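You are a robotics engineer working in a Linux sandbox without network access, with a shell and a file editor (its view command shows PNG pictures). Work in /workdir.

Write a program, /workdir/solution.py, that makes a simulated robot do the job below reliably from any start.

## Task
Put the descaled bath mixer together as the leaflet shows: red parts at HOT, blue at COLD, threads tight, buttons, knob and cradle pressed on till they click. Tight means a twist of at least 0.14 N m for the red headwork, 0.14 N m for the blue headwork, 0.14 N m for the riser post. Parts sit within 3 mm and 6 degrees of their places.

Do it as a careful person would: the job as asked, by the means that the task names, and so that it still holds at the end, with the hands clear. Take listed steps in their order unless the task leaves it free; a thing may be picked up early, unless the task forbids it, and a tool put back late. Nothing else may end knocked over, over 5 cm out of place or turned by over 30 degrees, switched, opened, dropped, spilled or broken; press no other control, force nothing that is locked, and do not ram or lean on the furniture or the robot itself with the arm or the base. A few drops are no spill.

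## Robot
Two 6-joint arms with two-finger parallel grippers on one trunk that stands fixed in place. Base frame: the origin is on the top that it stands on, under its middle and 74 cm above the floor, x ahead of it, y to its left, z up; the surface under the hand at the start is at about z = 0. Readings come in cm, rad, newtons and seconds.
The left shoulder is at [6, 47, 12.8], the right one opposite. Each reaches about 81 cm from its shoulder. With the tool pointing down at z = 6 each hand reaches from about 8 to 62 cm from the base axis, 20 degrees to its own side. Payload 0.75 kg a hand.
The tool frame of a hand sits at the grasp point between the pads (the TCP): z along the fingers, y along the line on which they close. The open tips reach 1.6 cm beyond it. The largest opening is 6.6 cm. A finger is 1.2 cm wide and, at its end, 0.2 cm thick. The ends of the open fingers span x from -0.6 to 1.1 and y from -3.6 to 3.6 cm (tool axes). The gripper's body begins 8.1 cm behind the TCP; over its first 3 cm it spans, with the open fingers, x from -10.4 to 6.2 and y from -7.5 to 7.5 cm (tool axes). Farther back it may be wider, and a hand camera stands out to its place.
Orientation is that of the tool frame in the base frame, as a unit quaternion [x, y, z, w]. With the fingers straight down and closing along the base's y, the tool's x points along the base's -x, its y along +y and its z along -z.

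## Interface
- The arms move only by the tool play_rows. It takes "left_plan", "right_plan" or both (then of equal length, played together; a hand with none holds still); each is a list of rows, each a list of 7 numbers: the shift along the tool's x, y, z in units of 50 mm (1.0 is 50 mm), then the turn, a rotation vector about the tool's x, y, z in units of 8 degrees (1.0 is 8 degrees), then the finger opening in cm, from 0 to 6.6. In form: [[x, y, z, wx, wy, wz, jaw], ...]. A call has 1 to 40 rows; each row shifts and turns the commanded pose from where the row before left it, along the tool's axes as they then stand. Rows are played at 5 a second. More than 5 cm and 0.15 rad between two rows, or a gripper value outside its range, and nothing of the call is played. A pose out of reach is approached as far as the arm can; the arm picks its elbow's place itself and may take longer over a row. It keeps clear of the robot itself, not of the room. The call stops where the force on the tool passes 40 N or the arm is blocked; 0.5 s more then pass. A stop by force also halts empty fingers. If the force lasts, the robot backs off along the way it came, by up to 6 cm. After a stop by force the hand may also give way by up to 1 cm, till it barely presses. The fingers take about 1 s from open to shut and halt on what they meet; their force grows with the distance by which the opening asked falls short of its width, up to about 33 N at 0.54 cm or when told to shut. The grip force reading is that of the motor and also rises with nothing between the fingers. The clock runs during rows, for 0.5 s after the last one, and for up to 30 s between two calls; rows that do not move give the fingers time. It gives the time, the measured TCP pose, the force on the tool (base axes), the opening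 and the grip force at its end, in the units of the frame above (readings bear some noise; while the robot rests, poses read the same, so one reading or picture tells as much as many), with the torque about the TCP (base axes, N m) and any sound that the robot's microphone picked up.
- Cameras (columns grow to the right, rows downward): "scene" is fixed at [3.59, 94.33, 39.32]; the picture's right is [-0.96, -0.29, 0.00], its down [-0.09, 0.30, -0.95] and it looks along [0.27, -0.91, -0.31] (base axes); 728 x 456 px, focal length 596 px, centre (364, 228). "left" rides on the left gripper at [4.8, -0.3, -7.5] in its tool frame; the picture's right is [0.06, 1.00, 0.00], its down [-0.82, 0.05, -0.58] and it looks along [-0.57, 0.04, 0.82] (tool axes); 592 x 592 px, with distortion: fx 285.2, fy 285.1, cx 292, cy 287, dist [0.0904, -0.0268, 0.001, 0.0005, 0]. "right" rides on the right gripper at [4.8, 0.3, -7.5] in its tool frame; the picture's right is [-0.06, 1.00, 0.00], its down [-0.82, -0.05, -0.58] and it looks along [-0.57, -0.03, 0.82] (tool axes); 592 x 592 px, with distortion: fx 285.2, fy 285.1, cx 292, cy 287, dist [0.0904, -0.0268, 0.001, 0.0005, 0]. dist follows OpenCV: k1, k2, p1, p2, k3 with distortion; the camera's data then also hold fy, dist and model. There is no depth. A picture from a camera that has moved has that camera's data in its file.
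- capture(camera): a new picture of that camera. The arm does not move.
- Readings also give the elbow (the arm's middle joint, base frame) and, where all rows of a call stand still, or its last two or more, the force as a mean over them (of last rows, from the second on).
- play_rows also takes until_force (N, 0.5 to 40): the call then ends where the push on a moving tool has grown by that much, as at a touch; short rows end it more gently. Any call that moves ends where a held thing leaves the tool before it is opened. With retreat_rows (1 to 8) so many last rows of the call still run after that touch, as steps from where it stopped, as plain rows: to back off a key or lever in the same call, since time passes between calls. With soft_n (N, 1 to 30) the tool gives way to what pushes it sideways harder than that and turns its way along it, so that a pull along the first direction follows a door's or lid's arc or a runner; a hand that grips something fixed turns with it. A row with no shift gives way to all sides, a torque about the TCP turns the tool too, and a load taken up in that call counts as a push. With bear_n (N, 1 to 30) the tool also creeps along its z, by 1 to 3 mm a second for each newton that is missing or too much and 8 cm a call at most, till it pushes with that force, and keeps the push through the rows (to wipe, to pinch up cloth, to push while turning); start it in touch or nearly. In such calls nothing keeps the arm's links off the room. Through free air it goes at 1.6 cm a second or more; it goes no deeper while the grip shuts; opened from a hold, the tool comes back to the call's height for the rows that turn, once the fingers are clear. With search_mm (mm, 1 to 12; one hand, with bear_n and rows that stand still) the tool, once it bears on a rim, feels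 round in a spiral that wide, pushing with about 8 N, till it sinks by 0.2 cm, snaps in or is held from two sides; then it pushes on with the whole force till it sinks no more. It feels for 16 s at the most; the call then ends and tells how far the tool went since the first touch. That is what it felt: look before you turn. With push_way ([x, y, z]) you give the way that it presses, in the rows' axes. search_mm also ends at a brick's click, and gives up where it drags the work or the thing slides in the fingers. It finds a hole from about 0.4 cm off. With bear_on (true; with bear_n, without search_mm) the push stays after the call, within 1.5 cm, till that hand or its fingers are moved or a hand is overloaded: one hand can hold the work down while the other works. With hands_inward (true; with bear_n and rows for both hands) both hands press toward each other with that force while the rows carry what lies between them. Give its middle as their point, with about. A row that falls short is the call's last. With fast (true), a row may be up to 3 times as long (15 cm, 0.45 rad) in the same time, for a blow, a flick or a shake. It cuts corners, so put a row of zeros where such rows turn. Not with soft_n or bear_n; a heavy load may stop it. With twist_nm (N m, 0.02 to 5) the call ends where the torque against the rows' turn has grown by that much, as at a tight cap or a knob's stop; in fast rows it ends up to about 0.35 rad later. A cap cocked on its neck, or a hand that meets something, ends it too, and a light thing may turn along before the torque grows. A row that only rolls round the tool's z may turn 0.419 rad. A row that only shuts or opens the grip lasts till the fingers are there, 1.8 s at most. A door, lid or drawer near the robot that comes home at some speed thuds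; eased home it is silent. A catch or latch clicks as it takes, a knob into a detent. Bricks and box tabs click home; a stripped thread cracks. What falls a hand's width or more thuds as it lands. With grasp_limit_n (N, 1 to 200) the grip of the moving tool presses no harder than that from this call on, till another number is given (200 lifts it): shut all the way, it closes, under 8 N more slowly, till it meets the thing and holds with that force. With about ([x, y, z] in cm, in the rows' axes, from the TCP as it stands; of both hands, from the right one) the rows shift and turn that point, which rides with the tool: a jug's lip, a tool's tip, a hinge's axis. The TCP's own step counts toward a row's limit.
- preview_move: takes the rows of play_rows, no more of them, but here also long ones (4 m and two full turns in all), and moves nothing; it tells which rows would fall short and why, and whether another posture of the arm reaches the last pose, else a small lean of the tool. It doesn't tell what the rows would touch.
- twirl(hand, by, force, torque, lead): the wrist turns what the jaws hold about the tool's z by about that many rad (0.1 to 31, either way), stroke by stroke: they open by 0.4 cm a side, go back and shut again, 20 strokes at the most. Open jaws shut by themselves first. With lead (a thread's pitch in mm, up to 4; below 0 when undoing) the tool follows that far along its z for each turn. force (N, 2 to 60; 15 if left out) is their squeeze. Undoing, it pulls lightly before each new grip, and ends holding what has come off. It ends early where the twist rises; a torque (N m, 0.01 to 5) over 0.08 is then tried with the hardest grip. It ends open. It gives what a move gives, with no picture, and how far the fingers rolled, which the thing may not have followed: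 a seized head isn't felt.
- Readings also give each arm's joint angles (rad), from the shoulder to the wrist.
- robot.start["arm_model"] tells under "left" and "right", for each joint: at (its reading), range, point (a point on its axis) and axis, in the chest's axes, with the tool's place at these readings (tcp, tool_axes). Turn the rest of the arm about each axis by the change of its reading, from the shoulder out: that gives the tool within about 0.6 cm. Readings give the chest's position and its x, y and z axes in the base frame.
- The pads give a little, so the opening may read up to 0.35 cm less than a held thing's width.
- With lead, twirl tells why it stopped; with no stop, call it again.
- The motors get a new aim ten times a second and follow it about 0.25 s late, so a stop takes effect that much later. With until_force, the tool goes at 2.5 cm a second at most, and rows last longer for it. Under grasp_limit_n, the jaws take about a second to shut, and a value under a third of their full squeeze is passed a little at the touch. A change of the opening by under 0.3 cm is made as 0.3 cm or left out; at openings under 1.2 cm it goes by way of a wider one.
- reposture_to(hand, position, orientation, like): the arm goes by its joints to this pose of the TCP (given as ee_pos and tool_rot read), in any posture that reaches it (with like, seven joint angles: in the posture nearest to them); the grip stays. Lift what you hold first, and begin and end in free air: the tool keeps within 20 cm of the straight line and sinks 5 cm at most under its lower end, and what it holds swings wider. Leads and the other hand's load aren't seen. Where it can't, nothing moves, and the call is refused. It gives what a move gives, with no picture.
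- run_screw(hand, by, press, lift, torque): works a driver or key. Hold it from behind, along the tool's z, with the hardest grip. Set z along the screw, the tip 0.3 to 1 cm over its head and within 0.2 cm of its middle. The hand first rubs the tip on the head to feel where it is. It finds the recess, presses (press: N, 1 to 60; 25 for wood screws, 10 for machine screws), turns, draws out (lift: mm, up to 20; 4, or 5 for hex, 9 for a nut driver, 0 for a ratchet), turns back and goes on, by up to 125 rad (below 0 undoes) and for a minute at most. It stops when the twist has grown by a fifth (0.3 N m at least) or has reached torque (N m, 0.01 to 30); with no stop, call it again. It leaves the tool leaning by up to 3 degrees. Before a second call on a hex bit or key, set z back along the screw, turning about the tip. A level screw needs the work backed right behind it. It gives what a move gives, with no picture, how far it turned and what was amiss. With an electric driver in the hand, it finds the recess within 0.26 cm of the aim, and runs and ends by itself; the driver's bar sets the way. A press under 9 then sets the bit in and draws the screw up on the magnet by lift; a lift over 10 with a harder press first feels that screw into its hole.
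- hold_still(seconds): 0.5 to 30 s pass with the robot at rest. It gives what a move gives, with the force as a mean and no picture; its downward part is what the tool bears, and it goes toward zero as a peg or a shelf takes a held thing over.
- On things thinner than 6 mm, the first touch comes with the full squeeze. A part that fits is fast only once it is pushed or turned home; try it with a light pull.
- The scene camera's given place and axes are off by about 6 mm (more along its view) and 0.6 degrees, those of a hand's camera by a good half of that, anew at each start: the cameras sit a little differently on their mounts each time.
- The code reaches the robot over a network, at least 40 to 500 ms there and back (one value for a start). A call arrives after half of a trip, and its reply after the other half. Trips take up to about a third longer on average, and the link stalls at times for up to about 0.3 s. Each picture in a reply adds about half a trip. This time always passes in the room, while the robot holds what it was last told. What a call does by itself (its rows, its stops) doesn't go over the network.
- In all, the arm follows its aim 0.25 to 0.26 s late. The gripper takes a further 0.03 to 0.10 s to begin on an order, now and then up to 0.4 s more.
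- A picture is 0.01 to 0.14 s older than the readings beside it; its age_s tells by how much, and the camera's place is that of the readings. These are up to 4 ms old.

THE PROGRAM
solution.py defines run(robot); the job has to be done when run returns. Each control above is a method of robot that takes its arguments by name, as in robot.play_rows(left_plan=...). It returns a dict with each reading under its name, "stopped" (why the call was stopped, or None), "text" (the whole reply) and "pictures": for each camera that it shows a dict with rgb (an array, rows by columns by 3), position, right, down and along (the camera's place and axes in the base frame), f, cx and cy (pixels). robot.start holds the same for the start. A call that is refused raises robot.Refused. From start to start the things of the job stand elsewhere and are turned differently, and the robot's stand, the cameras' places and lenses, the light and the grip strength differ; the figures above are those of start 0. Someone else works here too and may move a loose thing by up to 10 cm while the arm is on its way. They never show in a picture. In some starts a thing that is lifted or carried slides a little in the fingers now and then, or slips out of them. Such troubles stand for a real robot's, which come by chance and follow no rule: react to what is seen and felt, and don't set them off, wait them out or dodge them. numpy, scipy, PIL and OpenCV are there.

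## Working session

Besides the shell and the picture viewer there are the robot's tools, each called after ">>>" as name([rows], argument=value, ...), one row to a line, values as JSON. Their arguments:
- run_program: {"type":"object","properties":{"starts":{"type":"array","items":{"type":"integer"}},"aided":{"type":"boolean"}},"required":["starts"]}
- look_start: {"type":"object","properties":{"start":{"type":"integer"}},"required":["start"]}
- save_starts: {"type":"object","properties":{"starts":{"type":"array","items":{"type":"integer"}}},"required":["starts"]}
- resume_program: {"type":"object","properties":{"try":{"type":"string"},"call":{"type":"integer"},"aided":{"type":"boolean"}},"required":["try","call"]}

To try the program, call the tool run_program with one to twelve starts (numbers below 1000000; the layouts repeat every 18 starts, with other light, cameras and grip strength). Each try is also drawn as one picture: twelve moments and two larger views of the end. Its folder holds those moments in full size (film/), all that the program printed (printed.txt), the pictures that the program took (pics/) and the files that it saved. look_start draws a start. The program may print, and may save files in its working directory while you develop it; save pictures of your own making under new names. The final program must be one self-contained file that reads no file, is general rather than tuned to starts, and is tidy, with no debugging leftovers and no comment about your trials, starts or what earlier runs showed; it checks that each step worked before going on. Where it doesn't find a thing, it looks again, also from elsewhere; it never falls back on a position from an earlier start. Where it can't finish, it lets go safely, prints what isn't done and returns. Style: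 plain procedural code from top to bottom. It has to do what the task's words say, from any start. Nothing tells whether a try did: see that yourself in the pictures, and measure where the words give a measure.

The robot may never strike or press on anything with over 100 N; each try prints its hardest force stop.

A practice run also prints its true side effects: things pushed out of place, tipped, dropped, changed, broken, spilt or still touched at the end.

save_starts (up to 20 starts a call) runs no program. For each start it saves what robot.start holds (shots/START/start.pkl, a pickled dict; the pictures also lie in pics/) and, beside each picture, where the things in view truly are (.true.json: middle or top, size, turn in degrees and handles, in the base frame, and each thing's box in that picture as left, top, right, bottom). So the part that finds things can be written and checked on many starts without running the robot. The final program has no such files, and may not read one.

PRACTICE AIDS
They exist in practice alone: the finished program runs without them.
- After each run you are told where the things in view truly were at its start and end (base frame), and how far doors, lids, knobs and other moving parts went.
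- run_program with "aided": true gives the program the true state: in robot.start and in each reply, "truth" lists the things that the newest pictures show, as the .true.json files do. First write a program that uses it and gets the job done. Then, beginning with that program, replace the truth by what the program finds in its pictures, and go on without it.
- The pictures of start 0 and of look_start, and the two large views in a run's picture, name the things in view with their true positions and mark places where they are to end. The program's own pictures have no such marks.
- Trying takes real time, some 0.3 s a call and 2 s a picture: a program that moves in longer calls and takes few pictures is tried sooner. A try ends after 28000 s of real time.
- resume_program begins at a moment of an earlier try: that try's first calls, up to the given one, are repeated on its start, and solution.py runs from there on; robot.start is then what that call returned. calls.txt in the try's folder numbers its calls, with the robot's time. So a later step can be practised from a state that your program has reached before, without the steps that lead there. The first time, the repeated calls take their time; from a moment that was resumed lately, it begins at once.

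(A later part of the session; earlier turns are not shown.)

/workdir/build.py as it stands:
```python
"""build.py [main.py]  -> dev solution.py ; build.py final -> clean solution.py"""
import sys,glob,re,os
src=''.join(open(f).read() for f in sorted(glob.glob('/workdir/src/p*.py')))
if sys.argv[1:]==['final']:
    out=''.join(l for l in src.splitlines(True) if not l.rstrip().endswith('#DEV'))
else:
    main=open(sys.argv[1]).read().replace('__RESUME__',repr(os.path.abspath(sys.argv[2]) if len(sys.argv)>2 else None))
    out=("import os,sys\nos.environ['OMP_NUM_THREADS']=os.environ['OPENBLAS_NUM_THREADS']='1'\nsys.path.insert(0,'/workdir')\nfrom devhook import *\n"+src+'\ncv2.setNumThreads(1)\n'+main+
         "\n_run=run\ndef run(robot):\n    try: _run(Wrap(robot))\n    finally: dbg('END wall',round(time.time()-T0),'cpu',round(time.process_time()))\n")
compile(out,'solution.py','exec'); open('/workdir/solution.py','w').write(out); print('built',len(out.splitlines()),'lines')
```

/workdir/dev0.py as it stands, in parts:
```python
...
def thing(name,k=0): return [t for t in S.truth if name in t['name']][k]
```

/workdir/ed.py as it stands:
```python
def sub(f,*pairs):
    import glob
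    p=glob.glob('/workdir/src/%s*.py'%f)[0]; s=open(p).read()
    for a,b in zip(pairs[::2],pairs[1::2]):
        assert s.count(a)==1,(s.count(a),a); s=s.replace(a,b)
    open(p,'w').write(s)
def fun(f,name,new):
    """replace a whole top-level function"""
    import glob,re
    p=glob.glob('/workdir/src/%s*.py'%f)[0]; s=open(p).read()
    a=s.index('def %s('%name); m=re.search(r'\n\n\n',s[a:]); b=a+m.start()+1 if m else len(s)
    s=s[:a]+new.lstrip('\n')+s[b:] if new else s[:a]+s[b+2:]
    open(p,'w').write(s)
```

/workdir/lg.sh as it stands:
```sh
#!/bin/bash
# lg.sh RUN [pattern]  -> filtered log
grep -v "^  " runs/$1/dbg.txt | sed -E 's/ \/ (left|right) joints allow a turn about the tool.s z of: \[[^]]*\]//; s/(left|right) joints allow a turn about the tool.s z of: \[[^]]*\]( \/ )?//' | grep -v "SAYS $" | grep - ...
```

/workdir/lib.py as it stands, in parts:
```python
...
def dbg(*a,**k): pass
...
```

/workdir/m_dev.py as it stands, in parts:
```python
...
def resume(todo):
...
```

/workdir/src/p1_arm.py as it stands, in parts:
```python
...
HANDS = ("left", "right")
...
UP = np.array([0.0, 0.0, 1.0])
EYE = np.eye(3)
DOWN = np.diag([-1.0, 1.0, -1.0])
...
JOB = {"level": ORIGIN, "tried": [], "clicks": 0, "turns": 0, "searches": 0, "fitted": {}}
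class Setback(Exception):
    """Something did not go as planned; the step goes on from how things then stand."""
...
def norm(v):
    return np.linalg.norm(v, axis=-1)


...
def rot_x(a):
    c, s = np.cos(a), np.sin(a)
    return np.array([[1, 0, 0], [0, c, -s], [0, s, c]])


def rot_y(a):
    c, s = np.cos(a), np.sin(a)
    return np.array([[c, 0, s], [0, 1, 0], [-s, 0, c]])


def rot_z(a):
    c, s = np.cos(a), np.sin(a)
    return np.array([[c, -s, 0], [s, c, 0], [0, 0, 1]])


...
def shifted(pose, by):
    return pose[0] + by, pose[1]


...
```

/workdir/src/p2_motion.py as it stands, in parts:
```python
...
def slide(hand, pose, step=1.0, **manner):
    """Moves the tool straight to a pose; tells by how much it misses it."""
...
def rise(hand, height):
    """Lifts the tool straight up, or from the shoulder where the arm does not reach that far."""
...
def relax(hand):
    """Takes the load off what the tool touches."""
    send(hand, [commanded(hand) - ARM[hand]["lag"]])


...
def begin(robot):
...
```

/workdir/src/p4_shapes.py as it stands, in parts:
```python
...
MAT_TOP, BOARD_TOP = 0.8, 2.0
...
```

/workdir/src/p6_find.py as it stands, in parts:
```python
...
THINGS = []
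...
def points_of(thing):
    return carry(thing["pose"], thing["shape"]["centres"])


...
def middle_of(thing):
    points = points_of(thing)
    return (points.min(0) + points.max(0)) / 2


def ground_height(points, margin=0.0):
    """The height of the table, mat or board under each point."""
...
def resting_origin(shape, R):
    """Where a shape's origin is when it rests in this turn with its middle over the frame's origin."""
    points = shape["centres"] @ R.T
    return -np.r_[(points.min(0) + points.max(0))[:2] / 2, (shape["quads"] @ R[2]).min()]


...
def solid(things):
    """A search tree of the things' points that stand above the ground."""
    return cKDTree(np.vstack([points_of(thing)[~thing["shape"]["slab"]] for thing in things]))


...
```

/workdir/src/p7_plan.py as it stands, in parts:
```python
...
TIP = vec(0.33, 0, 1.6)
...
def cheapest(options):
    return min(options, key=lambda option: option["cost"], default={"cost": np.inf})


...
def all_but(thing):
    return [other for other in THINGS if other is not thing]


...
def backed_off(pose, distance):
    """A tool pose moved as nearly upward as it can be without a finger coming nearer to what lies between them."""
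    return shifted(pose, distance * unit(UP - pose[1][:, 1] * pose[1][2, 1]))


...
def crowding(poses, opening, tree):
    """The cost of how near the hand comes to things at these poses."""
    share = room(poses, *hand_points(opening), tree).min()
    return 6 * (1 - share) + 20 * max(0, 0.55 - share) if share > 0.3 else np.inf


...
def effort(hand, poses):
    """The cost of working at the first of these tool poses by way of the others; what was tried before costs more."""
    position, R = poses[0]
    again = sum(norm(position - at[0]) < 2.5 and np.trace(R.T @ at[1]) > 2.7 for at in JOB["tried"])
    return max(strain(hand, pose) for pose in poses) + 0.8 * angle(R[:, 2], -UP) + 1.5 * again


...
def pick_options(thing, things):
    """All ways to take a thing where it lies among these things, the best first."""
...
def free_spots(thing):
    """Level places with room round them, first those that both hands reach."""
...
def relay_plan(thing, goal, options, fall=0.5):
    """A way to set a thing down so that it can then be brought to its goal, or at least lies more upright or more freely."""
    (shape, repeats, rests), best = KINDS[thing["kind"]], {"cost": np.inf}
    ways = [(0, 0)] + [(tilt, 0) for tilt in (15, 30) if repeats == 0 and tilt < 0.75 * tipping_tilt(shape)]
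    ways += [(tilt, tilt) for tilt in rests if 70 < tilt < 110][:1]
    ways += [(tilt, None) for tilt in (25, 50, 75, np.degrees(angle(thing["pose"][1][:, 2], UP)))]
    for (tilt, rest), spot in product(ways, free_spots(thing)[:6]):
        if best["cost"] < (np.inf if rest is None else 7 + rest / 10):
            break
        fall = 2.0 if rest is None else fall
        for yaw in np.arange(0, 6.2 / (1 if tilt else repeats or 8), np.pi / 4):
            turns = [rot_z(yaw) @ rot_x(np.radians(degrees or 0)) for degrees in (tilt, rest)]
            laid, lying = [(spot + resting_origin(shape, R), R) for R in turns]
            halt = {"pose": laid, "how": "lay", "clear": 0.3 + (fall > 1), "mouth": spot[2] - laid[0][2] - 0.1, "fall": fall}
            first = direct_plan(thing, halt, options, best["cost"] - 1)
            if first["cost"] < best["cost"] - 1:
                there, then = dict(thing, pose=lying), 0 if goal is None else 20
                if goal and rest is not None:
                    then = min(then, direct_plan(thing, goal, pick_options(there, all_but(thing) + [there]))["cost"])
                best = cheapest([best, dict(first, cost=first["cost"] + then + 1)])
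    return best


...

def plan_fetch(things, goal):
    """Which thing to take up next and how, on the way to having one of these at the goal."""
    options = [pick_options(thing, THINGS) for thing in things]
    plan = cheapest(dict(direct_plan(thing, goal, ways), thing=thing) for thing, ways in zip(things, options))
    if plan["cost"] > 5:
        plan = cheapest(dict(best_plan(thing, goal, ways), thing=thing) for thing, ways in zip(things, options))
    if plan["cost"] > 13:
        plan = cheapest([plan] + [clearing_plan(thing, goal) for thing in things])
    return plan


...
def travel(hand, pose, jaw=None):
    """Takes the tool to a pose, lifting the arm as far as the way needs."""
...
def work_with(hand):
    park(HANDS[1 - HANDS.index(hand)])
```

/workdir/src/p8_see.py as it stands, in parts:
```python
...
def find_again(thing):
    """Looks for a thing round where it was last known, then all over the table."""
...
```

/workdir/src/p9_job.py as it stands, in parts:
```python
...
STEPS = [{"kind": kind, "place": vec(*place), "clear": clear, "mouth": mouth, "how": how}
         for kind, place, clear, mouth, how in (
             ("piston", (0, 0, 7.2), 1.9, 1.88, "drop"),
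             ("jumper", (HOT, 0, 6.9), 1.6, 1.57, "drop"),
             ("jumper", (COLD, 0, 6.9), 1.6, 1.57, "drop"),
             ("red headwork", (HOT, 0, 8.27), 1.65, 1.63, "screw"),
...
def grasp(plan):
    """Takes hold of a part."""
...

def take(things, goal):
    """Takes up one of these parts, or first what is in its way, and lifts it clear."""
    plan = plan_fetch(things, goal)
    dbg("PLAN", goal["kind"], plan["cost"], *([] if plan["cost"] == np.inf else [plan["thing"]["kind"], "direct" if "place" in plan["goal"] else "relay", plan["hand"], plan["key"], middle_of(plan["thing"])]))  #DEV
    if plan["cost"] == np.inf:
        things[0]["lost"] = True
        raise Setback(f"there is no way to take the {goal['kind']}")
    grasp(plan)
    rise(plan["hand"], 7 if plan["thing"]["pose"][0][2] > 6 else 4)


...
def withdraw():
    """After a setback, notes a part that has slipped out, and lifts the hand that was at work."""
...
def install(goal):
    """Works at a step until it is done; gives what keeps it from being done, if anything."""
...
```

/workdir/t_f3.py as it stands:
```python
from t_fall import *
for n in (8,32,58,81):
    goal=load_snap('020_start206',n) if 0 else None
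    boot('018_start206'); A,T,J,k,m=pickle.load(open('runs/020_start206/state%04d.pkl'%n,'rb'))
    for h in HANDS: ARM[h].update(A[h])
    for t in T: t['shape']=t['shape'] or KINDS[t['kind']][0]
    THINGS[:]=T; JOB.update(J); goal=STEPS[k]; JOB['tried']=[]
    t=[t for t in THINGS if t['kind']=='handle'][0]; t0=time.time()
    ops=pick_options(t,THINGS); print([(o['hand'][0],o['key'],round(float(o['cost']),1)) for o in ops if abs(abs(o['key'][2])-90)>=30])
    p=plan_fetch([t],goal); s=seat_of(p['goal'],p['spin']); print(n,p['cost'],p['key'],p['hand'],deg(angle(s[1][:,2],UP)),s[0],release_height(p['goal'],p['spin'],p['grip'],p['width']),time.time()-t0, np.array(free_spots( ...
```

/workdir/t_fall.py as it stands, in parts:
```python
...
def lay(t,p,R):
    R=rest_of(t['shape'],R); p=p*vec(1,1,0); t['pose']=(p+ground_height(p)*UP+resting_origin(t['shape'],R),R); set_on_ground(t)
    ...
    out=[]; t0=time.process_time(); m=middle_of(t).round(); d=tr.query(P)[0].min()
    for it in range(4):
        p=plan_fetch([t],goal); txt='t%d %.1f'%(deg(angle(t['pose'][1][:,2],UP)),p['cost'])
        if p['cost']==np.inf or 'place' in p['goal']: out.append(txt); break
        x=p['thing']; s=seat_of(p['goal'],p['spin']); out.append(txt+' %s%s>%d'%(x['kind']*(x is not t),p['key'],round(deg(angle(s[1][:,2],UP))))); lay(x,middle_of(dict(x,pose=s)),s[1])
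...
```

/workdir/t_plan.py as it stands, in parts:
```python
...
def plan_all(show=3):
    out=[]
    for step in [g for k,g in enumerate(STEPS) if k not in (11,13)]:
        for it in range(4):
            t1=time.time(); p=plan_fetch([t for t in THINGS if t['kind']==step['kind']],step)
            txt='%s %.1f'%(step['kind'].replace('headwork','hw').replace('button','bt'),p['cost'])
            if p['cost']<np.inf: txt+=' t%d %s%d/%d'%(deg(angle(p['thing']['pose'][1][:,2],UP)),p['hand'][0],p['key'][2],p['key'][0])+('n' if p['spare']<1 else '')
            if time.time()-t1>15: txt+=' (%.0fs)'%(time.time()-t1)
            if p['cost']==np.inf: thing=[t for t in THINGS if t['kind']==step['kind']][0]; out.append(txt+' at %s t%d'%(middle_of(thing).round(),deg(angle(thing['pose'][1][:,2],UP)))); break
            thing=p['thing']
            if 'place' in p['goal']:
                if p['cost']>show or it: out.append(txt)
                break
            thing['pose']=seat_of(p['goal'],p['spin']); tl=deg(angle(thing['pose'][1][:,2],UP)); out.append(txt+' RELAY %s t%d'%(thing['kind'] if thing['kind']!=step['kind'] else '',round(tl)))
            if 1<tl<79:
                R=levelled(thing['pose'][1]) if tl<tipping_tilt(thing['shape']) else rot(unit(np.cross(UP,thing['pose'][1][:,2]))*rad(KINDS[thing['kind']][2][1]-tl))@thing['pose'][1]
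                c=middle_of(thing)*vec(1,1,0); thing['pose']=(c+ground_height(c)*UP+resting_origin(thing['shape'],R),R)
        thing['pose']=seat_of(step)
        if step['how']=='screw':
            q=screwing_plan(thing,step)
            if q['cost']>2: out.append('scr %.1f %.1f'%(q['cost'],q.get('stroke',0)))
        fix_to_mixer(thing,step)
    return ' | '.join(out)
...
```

```bash
cd /workdir && python3 - <<'E'
from ed import *
sub('p7','''        fall = 2.0 if rest is None else fall
''','','(25, 50, 75, np.degrees','(25, 50, 70, 80, 110, np.degrees',
'''            laid, lying = [(spot + resting_origin(shape, R), R) for R in turns]
''','''            laid, lying = [(spot + resting_origin(shape, R) + 1.2 * (rest is None and tilt > 60) * UP, R) for R in turns]
''')
E
python3 t_f3.py | grep -v "^\[" ; (timeout 500 python3 t_fall.py 8 handle:180 cradle:180 > a.txt 2>&1 &  timeout 500 python3 t_fall.py 8 red_button:180 handset:100 > b.txt 2>&1; wait); cat a.txt b.txt
```

```text
8 30.121837411710924 (3, 0.35, -70) right 80.0 [14.   -2.99  3.8 ] 0 4.905667543411255 [[14.0, -2.0, 0.0], [14.0, -10.0, 0.0], [32.0, -8.0, 0.0], [14.0, -18.0, 0.0], [22.0, 18.0, 0.0], [30.0, 16.0, 0.0]]
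32 29.558709661290152 (2, 0.35, -70) right 80.0 [14.   -2.99  3.8 ] 0 3.9685213565826416 [[14.0, -2.0, 0.0], [14.0, -10.0, 0.0], [32.0, -8.0, 0.0], [14.0, -18.0, 0.0], [22.0, 18.0, 0.0], [30.0, 16.0, 0.0]]
58 29.562192736715218 (2, 0.35, -70) right 80.0 [14.   -2.99  3.8 ] 0 3.668274402618408 [[14.0, -2.0, 0.0], [14.0, -10.0, 0.0], [32.0, -8.0, 0.0], [14.0, -18.0, 0.0], [22.0, 18.0, 0.0], [30.0, 16.0, 0.0]]
81 31.893794136711435 (3, 0.35, -60) right 70.0 [14.   -3.08  3.52] 0 2.8881237506866455 [[14.0, -2.0, 0.0], [14.0, -10.0, 0.0], [32.0, -8.0, 0.0], [14.0, -18.0, 0.0], [22.0, 18.0, 0.0], [30.0, 16.0, 0.0]]
handle 135 [22. 16.  1.] d1.9 t180 35.1 (4, 0.35, -50)>70 | t0 0.5 9s 
handle 1021 [ 37. -27.   2.] d1.2 t180 29.6 (1, 0.35, -60)>70 | t0 0.5 8s 
handle 134 [ 14. -13.   1.] d3.8 t180 29.7 (4, 0.35, -60)>70 | t0 0.5 6s 
handle 197 [44.  2.  3.] d0.9 t180 inf 1s FAIL
handle 130 [ 27. -15.   1.] d1.1 t180 29.5 (1, 0.35, -60)>70 | t0 0.5 5s 
handle 1021 [22. 10.  1.] d4.6 t180 35.2 (4, 0.35, -50)>70 | t0 0.5 6s 
handle 131 [37.  0.  3.] d0.5 t180 inf 1s FAIL
handle 121 [31.  7.  3.] d1.5 t180 inf 1s FAIL
cradle 135 [ 22. -12.   2.] d6.8 t180 15.8 (1, 0.35, -130)>75 | t69 8.3 26s 
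cradle 1021 [25.  1.  2.] d0.6 t180 16.7 (1, 0.35, -130)>75 | t69 8.3 28s 
cradle 121 [ 28. -13.   2.] d6.3 t180 16.8 (1, 0.35, -130)>75 | t69 8.3 26s 
cradle 196 [ 45. -11.   2.] d1.1 t180 25.4 (1, 0.35, 180)>110 | t69 7.9 24s 
cradle 135 [ 29. -16.   3.] d3.8 t180 15.8 (1, 0.35, -130)>75 | t69 8.3 35s 
cradle 122 [ 29. -14.   2.] d1.6 t180 23.3 (1, 0.35, -140)>75 | t69 6.8 5s 
cradle 122 [ 21. -17.   2.] d5.6 t180 15.1 (1, 0.35, -130)>75 | t69 6.8 13s 
cradle 121 [26. -8.  2.] d5.5 t180 16.6 (1, 0.35, -130)>75 | t69 8.3 29s 
red button 135 [30. 19.  1.] d4.2 t180 25.2 (0, 0.35, -160)>110 | t89 1.5 11s 
red button 1021 [19. 26.  2.] d5.9 t180 8.0 (0, 0.35, -140)>90 | t89 1.4 10s 
red button 134 [22. 18.  1.] d5.6 t180 14.2 (0, 0.35, -140)>90 | t89 1.5 16s 
red button 197 [25. 29.  1.] d5.7 t180 13.7 (0, 0.35, -140)>90 | t89 1.4 22s 
red button 135 [39. 15.  1.] d2.1 t180 inf 4s FAIL
red button 135 [15. 30.  1.] d7.8 t180 14.5 (0, 0.35, -140)>90 | t89 1.4 12s 
red button 130 [30. 18.  1.] d3.7 t180 24.9 (0, 0.35, -160)>110 | t89 1.5 11s 
red button 122 [14. 18.  1.] d9.2 t180 16.0 (0, 0.35, -140)>90 | t89 3.7 27s 
handset 135 [ 33. -19.   3.] d3.7 t113 23.7 (0, 0.35, -80)>50 | t51 3.9 2s 
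handset 1021 [39. -6.  4.] d0.8 t112 32.2 (0, 0.35, 100)>50 | t51 2.6 3s 
handset 192 [ 43. -22.   3.] d1.5 t113 23.4 (0, 0.35, -90)>50 | t51 1.8 2s 
handset 200 [21. -9.  2.] d3.7 t112 inf 1s FAIL
handset 120 [ 38. -36.   3.] d3.3 t113 23.4 (0, 0.35, -90)>50 | t51 1.8 2s 
handset 195 [ 33. -28.   3.] d4.3 t112 23.4 (0, 0.35, 90)>50 | t51 2.7 (0, 0, -100)>0 | t9 1.0 11s 
handset 197 [ 39. -21.   3.] d3.9 t113 23.5 (0, 0.35, 90)>50 | t51 2.9 (0, 0, 100)>0 | t9 0.9 11s 
handset 123 [ 34. -29.   3.] d2.9 t113 23.4 (0, 0.35, 90)>50 | t51 2.7 (0, 0, -100)>0 | t9 1.0 11s 
```

```bash
cd /workdir && sed -n 36,150p src/p6_find.py
```

```text
SLABS = ("pegged mat", "blocked mat", "mixer")
THINGS = []


def new_thing(kind, pose):
    return {"kind": kind, "shape": KINDS[kind][0], "pose": pose}


def points_of(thing):
    return carry(thing["pose"], thing["shape"]["centres"])


def size_of(thing):
    return norm(thing["shape"]["centres"]).max()


def middle_of(thing):
    points = points_of(thing)
    return (points.min(0) + points.max(0)) / 2


def ground_height(points, margin=0.0):
    """The height of the table, mat or board under each point."""
    height = np.zeros(points.shape[:-1])
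    for thing in THINGS:
        if thing["kind"] in SLABS:
            slab = thing["shape"]["quads"][thing["shape"]["slab"]].reshape(-1, 3)
            p = local(thing["pose"], points)[..., :2]
            inside = ((p > slab.min(0)[:2] - margin) & (p < slab.max(0)[:2] + margin)).all(-1)
            height = np.maximum(height, inside * slab[:, 2].max())
    return height


def find_leaflet():
    """Stands a wall where most of the points seen high over the table lie in one leaning plane."""
    cloud = JOB["cloud"][(JOB["cloud"][:, 2] > 3) & (norm(JOB["cloud"]) < 90)]
    if len(cloud) < 20:
        return
    a, b, c = cloud[np.random.default_rng(0).integers(len(cloud), size=(3, 500))]
    normals = unit(np.cross(b - a, c - a))
    on = (abs(normals @ cloud.T - (normals * a).sum(1, keepdims=True)) < 0.4) & (abs(normals[:, 2:] - 0.45) < 0.4)
    sheet = cloud[on[on.sum(1).argmax()]]
    if len(sheet) < 20:
        return
    normal = np.linalg.svd(sheet - sheet.mean(0))[2][2]
    normal *= np.sign(normal[2])
    R = rot_z(np.arctan2(-normal[1], -normal[0]))
    lean = np.arcsin(normal[2])
    low, high = np.percentile(sheet @ R[:, 1], (2, 98)) + vec(-5, 5)
    wall = moved(block((0, low, 0), (0.5, high, 29), WHITE, 0.5), (np.zeros(3), rot_y(lean)))
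    shape = joined(wall, block((0.5, low, 0), (18, high, 1), WHITE, 0.5))
    THINGS.append({"kind": "leaflet", "shape": shape, "pose": (-R[:, 0] * (sheet.mean(0) @ normal) / np.cos(lean), R)})


def tints(rgb):
    return np.log(rgb + np.float32(6)) @ np.float32([[1, 0, 1 / 3], [-1, -1, 1 / 3], [0, 1, 1 / 3]])


def learn_table_colour(hand, views):
    grid = np.mgrid[16:42, -50:51, 0:1].reshape(3, -1).T
    seen = []
    for view in views:
        pixels = project(view, local(view["camera"], grid))[0]
        seen.append(tints(pick(view["rgb"], pixels[pick(clear_pixels(view), pixels)])))
    seen = np.vstack(seen)
    ARM[hand]["wood"] = np.median(seen[seen[:, 2] > np.median(seen[:, 2])], 0)


def chances(view):
    """For each pixel of the halved picture, how well it goes with each stuff and with the ground."""
    if "chances" not in view:
        colours = tints(cv2.pyrDown(view["rgb"])) - ARM[view["hand"]]["wood"]
        odds = []
        for mean, spread, (ab, ac, bc) in COLOURS:
            cov = np.array([[1, ab, ac], [ab, 1, bc], [ac, bc, 1]]) * np.outer(spread, spread)
            miss = (colours - np.float32(mean)) @ np.float32(np.linalg.cholesky(np.linalg.inv(cov)))
            odds.append((1 + (miss ** 2).sum(-1) / 5) ** -4 / np.sqrt(np.linalg.det(cov)))
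        p = np.dstack(odds + [odds[WOOD] + odds[MAT]]) / sum(odds)[..., None]
        p[..., CHROME] += 0.7 * p[..., WHITE]
        p[..., WHITE] += 0.3 * p[..., CHROME]
        view["chances"] = np.uint8(255 * np.minimum(p, 1))
    return view["chances"]


def gather_evidence(views, low, high):
    """For each cell of a box over the table, the chances of each stuff, as a mean over the pictures.

    Pixels that show a known thing count little, and as ground.
    """
    axes = [np.arange(a, b, CELL, dtype=np.float32) for a, b in zip(low, high)]
    plane = np.dstack(np.meshgrid(*axes, [0], indexing="ij"))
    total = np.zeros((32,) + plane.shape[:2] + (GROUND + 1,), np.float32)
    count = np.full(total.shape[:3], 0.1, np.float32)
    for view in views:
        known = cv2.dilate(np.uint8(view["depth"] < 1e3), np.ones((5, 5), np.uint8))
        worth = clear_pixels(view) * np.float32(1 - 0.75 * known)
        image = np.where(known[::2, ::2, None], np.uint8(255 * (np.arange(GROUND + 1) == GROUND)), chances(view))
        for level in range(len(total)):
            seen = local(view["camera"], plane + UP * level * CELL)
            pixels = project(view, seen)[0]
            weight = np.float32(pick(worth, pixels) * np.minimum(1, (27 / norm(seen)) ** 4))
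            total[level] += weight[..., None] * cv2.remap(image, np.float32(pixels / 2), None, cv2.INTER_LINEAR)
            count[level] += weight
    return np.uint8(total / count[..., None]), plane


def telling(shape, R):
    """How much the colour of each quad tells; steep chrome mirrors the table."""
    level = shape["normals"] @ R[2] > 0.65
    return np.where(level, vec(1, 1, 1, 1, 1, 0, 1, 1, 0)[shape["stuff"]], vec(1, 0.05, 1, 1, 1, 0, 1, 0, 0)[shape["stuff"]])


def sample(weights, count):
    return np.searchsorted(np.cumsum(weights) / weights.sum(), (np.arange(count) + 0.5) / count)
```

```bash
cd /workdir && sed -n '/^def solid/,/^def /p' src/p*.py && python3 - <<'E'
from ed import *
sub('p7','''def plan_fetch(things, goal):''','''def shoving_plan(thing):
    """A way for the shut fingertips to push a thing along the ground, toward where it can be taken."""
    others, points, middle, options = all_but(thing), points_of(thing), middle_of(thing), []
    tree, whole, spots = solid(others), solid(THINGS), np.array(free_spots(thing) or [middle])
    for heading, distance in product(np.arange(12) * np.pi / 6, (2.5, 5)):
        ahead, aside = rot_z(heading).T[:2]
        swept = points + np.arange(0.5, distance + 0.1, 0.5)[:, None, None] * ahead
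        if tree.query(swept, distance_upper_bound=1)[0].min() < 0.2 or (swept[..., 2] < ground_height(swept) - 0.4).any():
            continue
        there = dict(thing, pose=shifted(thing["pose"], distance * ahead))
        then = min(cheapest(pick_options(there, others + [there]))["cost"], 15) + norm(spots - middle_of(there)).min() / 2
        tip = middle + (((points - middle) @ ahead)[abs((points - middle) @ aside) < 0.8].min() - 0.8) * ahead
        tip[2] = min(middle[2] - 0.3, ground_height(middle) + 0.7)
        for yaw, lean in product(np.arange(12) * np.pi / 6, (EYE, rot_x(0.5), rot_x(-0.5), rot_y(0.5), rot_y(-0.5))):
            R = rot_z(yaw) @ lean @ DOWN
            path = [(tip - R @ TIP + share * (distance + 0.4) * ahead, R) for share in np.linspace(0, 1, 6)]
            cost = then + max(crowding(path, 0, tree), crowding([backed_off(path[0], up) for up in (1.5, 3, 5)], 0, whole))
            options += [{"cost": cost + effort(hand, [path[0], path[-1], backed_off(path[0], 5)]), "hand": hand, "path": path}
                        for hand in HANDS if cost < np.inf]
    return cheapest(options)


def plan_fetch(things, goal):''')
sub('p9','''def take(things, goal):''','''def shove(thing):
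    """Pushes a part that cannot be taken where it lies toward open ground."""
    plan = shoving_plan(thing) if points_of(thing)[:, 2].min() < BOARD_TOP + 0.5 else cheapest([])
    dbg("SHOVE", thing["kind"], plan["cost"], *([plan["hand"], plan["path"][0][0], plan["path"][-1][0], plan["path"][0][1][:, 2]] if "path" in plan else []))  #DEV
    if plan["cost"] == np.inf:
        raise Setback(f"there is no way to take the {thing['kind']}")
    hand, (start, *_, end) = plan["hand"], plan["path"]
    JOB["tried"].append(start)
    work_with(hand)
    travel(hand, backed_off(start, 5), 0)
    for pose in (backed_off(start, 2), start, end):
        if norm(slide(hand, pose, step=0.4, free=False)) > 0.8:
            break
    relax(hand)
    rise(hand, 5)


def take(things, goal):''','''        things[0]["lost"] = True
        raise Setback(f"there is no way to take the {goal['kind']}")
    grasp(plan)''','''        things[0]["lost"] = True
        if things[0].pop("just found", False):
            shove(things[0])
        return
    grasp(plan)''')
E
python3 - <<'E'
import re
s=open('/workdir/t_fall.py').read()
s=s.replace("for it in range(4):","for it in range(6):").replace("        if p['cost']==np.inf or 'place'","""        if p['cost']==np.inf:
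            sp=shoving_plan(t)
            if sp['cost']<np.inf:
                d_=sp['path'][-1][0]-sp['path'][0][0]; JOB['tried'].append(sp['path'][0]); out.append('shove %.1f %s'%(sp['cost'],d_[:2].round(1))); lay(t,middle_of(t)+d_*(1-0.4/norm(d_)),t['pose'][1]); continue
        if p['cost']==np.inf or 'place'""")
open('/workdir/t_fall.py','w').write(s)
E
(timeout 550 python3 t_fall.py 8 handle:180 cradle:75 > a.txt 2>&1 &  timeout 550 python3 t_fall.py 5 red_button:180 handset:100 > b.txt 2>&1; wait); cat a.txt b.txt | grep -E "shove|FAIL|Error"
```

```text
def solid(things):
    """A search tree of the things' points that stand above the ground."""
    return cKDTree(np.vstack([points_of(thing)[~thing["shape"]["slab"]] for thing in things]))


def overlap(a, b):
handle 197 [44.  2.  3.] d0.9 t180 inf 16s FAIL
handle 131 [37.  0.  3.] d0.5 shove 32.4 [-1.4  2.5] | t180 inf 32s FAIL
handle 121 [31.  7.  3.] d1.5 shove 23.2 [5.4 0. ] | t180 31.2 (4, 0.35, 70)>110 | t179 29.5 (3, 0.35, -60)>70 | t0 0.5 22s 
cradle 1021 [30. -4.  4.] d1.0 shove 8.8 [-5.4  0. ] | t69 8.3 23s 
cradle 133 [ 48. -14.   2.] d1.3 t69 inf 2s FAIL
red button 135 [39. 15.  1.] d2.1 t180 inf 27s FAIL
handset 200 [21. -9.  2.] d3.7 shove 21.2 [-1.4  2.5] | shove 13.4 [-2.7  4.7] | t112 26.0 (0, 0.35, 90)>110 | t112 23.7 (0, 0.35, 90)>50 | t51 2.4 (0, 0, -100)>0 | t9 0.3 48s 
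```

```bash
cd /workdir && cp m_dev.py m_shove.py && cat >> m_shove.py <<'E'
def run(robot):
    begin(robot); todo=list(STEPS); resume(todo)
    for kind in ('handle','handle','blue button','knob'):
        t=[t for t in THINGS if t['kind']==kind][0]
        try:
            if t.get('lost'): find_again(t)
            dbg('BEFORE',middle_of(t)); shove(t); find_again(t)
        except Setback as s: dbg('SETBACK',s); withdraw()
    dbg('DONE',install(todo[0]))
E
python3 build.py m_shove.py runs/018_start206/state0367.pkl
```

```text
built 2453 lines
```

>>> resume_program(try="018_start206", call=367, aided=true)

```text
start 206: the program ran to its end; ended at 1135 s after 117 calls; force stops 0; side effects: none; picture: runs/021_start206/film.png
truly, at the start (base frame, cm): bath mixer body middle [27.7, 4.2, 4.6], turned -16.0 degrees; washer jumper middle [40.4, 42.4, 2.3], turned -74.0 degrees; bell shroud middle [26.9, 45.2, 2.0], turned -53.0 degrees; washer jumper middle [36.4, 36.5, 2.3], turned -147.0 degrees; bell shroud middle [34.0, 31.9, 2.4], turned -93.0 degrees; diverter piston middle [39.9, 28.8, 2.4], turned 132.0 degrees; cross handle middle [22.7, -15.3, 1.8], turned -100.0 degrees; cross handle middle [21.2, -23.6, 1.8], turned -100.0 degrees; shower handset middle [35.1, -25.2, 3.4], turned -100.0 degrees; red headwork middle [45.2, 39.9, 2.1], turned 33.0 degrees; red index button middle [27.4, 29.9, 1.5], turned -73.0 degrees; blue headwork middle [22.3, 35.3, 2.1], turned 175.0 degrees; blue index button middle [20.6, 27.3, 0.7], turned -73.0 degrees; diverter knob middle [31.2, 26.4, 1.9], turned -93.0 degrees; riser post middle [28.9, -17.4, 6.2], turned -100.0 degrees; handset cradle middle [26.8, -28.8, 3.1], turned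 -100.0 degrees
truly, at the end (base frame, cm): bath mixer body middle [27.7, 4.3, 4.6], turned -16.0 degrees; bell shroud middle [37.1, 4.0, 10.1], turned 144.0 degrees; bell shroud middle [19.8, 9.0, 10.1], turned -143.0 degrees; diverter piston middle [28.4, 6.5, 8.8], turned 104.0 degrees; cross handle middle [37.1, 4.0, 12.6], turned -105.0 degrees; cross handle middle [19.7, 9.0, 12.6], turned 74.0 degrees; shower handset middle [35.1, -25.2, 3.4], turned -100.0 degrees; red index button middle [27.7, 29.9, 1.5], turned -73.0 degrees; blue headwork middle [37.0, 4.1, 11.1], turned 70.0 degrees; blue index button middle [19.1, 29.8, 0.7], turned -76.0 degrees; diverter knob middle [33.8, 26.8, 1.9], turned -96.0 degrees; riser post middle [28.9, -17.4, 6.2], turned -100.0 degrees; handset cradle middle [26.8, -28.7, 3.1], turned -100.0 degrees; bath mixer leaflet middle [55.6, 4.0, 13.3], turned -96.0 degrees; shower parts board middle [27.8, -23.3, 2.2], turned -100.0 degrees; valve parts board middle [33.7, 33.5, 1.0], turned -93.0 degrees
```

```bash
cd /workdir; ./lg.sh 021_start206 "PLAN|SETBACK|FOUND|SHOVE|BEFORE|opening|DONE|held" 150 | head -70
```

```text
[8 788s] FOUND handle [21.3  -4.98  1.03] 179 0.672
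[8 788s] BEFORE [21.3  -4.98  1.01]
[8 788s] SHOVE handle 7.83 right [23.75 -6.73  2.3 ] [19.07 -4.03  2.3 ] [ 0.  0. -1.]
[22 836s] FOUND handle [18.94 -2.53  1.07] 179 0.677
[22 836s] BEFORE [18.94 -2.53  1.02]
[22 836s] SHOVE handle 7.25 left [22.09 -2.77  2.26] [16.69 -2.77  2.26] [ 0.42  0.24 -0.88]
[38 895s] FOUND handle [13.76 -2.07  1.02] 178 0.662
[38 895s] BEFORE [20.36 27.18  0.7 ]
[38 895s] SHOVE blue button 0.966 left [21.44 25.31  2.  ] [19.99 27.82  2.  ] [ 0.  0. -1.]
[53 959s] FOUND blue button [18.91 29.74  0.73] 2.85 0.728
[53 959s] BEFORE [31.   26.34  1.9 ]
[53 959s] SHOVE knob 0.706 left [29.32 26.05  3.1 ] [32.22 26.05  3.1 ] [ 0.  0. -1.]
[67 1017s] FOUND knob [33.55 26.74  2.09] 0.99 0.71
[67 1017s] PLAN handle 29.5 handle relay right (3, 0.35, -70) [13.76 -2.07  1.03]
[74 1041s] opening 1.03
[78 1053s] held [ 0.63  0.85 -1.91  3.23  2.07  1.84] [  0.53   0.53 101.04] [0]
[94 1089s] FOUND handle [13.91 -5.72  1.12] 0.831 0.675
[94 1089s] PLAN handle 1.2 handle direct left (0, 0, 0) [13.89 -5.73  1.  ]
[101 1111s] opening 2.18
[104 1117s] held [-1.31  0.01 -0.59  0.1  -0.81  0.16] [ 0.65  0.65 70.71] [0]
[106 1120s] held [-0.18 -0.18 -0.24  0.67 -0.26  0.61] [ 0.67  0.67 71.89] [0]
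[117 1134s] DONE None
```

```bash
cd /workdir && python3 build.py final && python3 lint.py | grep -v shadows; python3 build.py m_dev.py; rm -rf old/src_022; cp -r src old/src_022; df -h /workdir | tail -1; du -sh runs
```

```text
built 2342 lines
unused top: ['run']
long []
built 2444 lines
/dev/vda        252G   43G   39G  53% /
40G	runs
```

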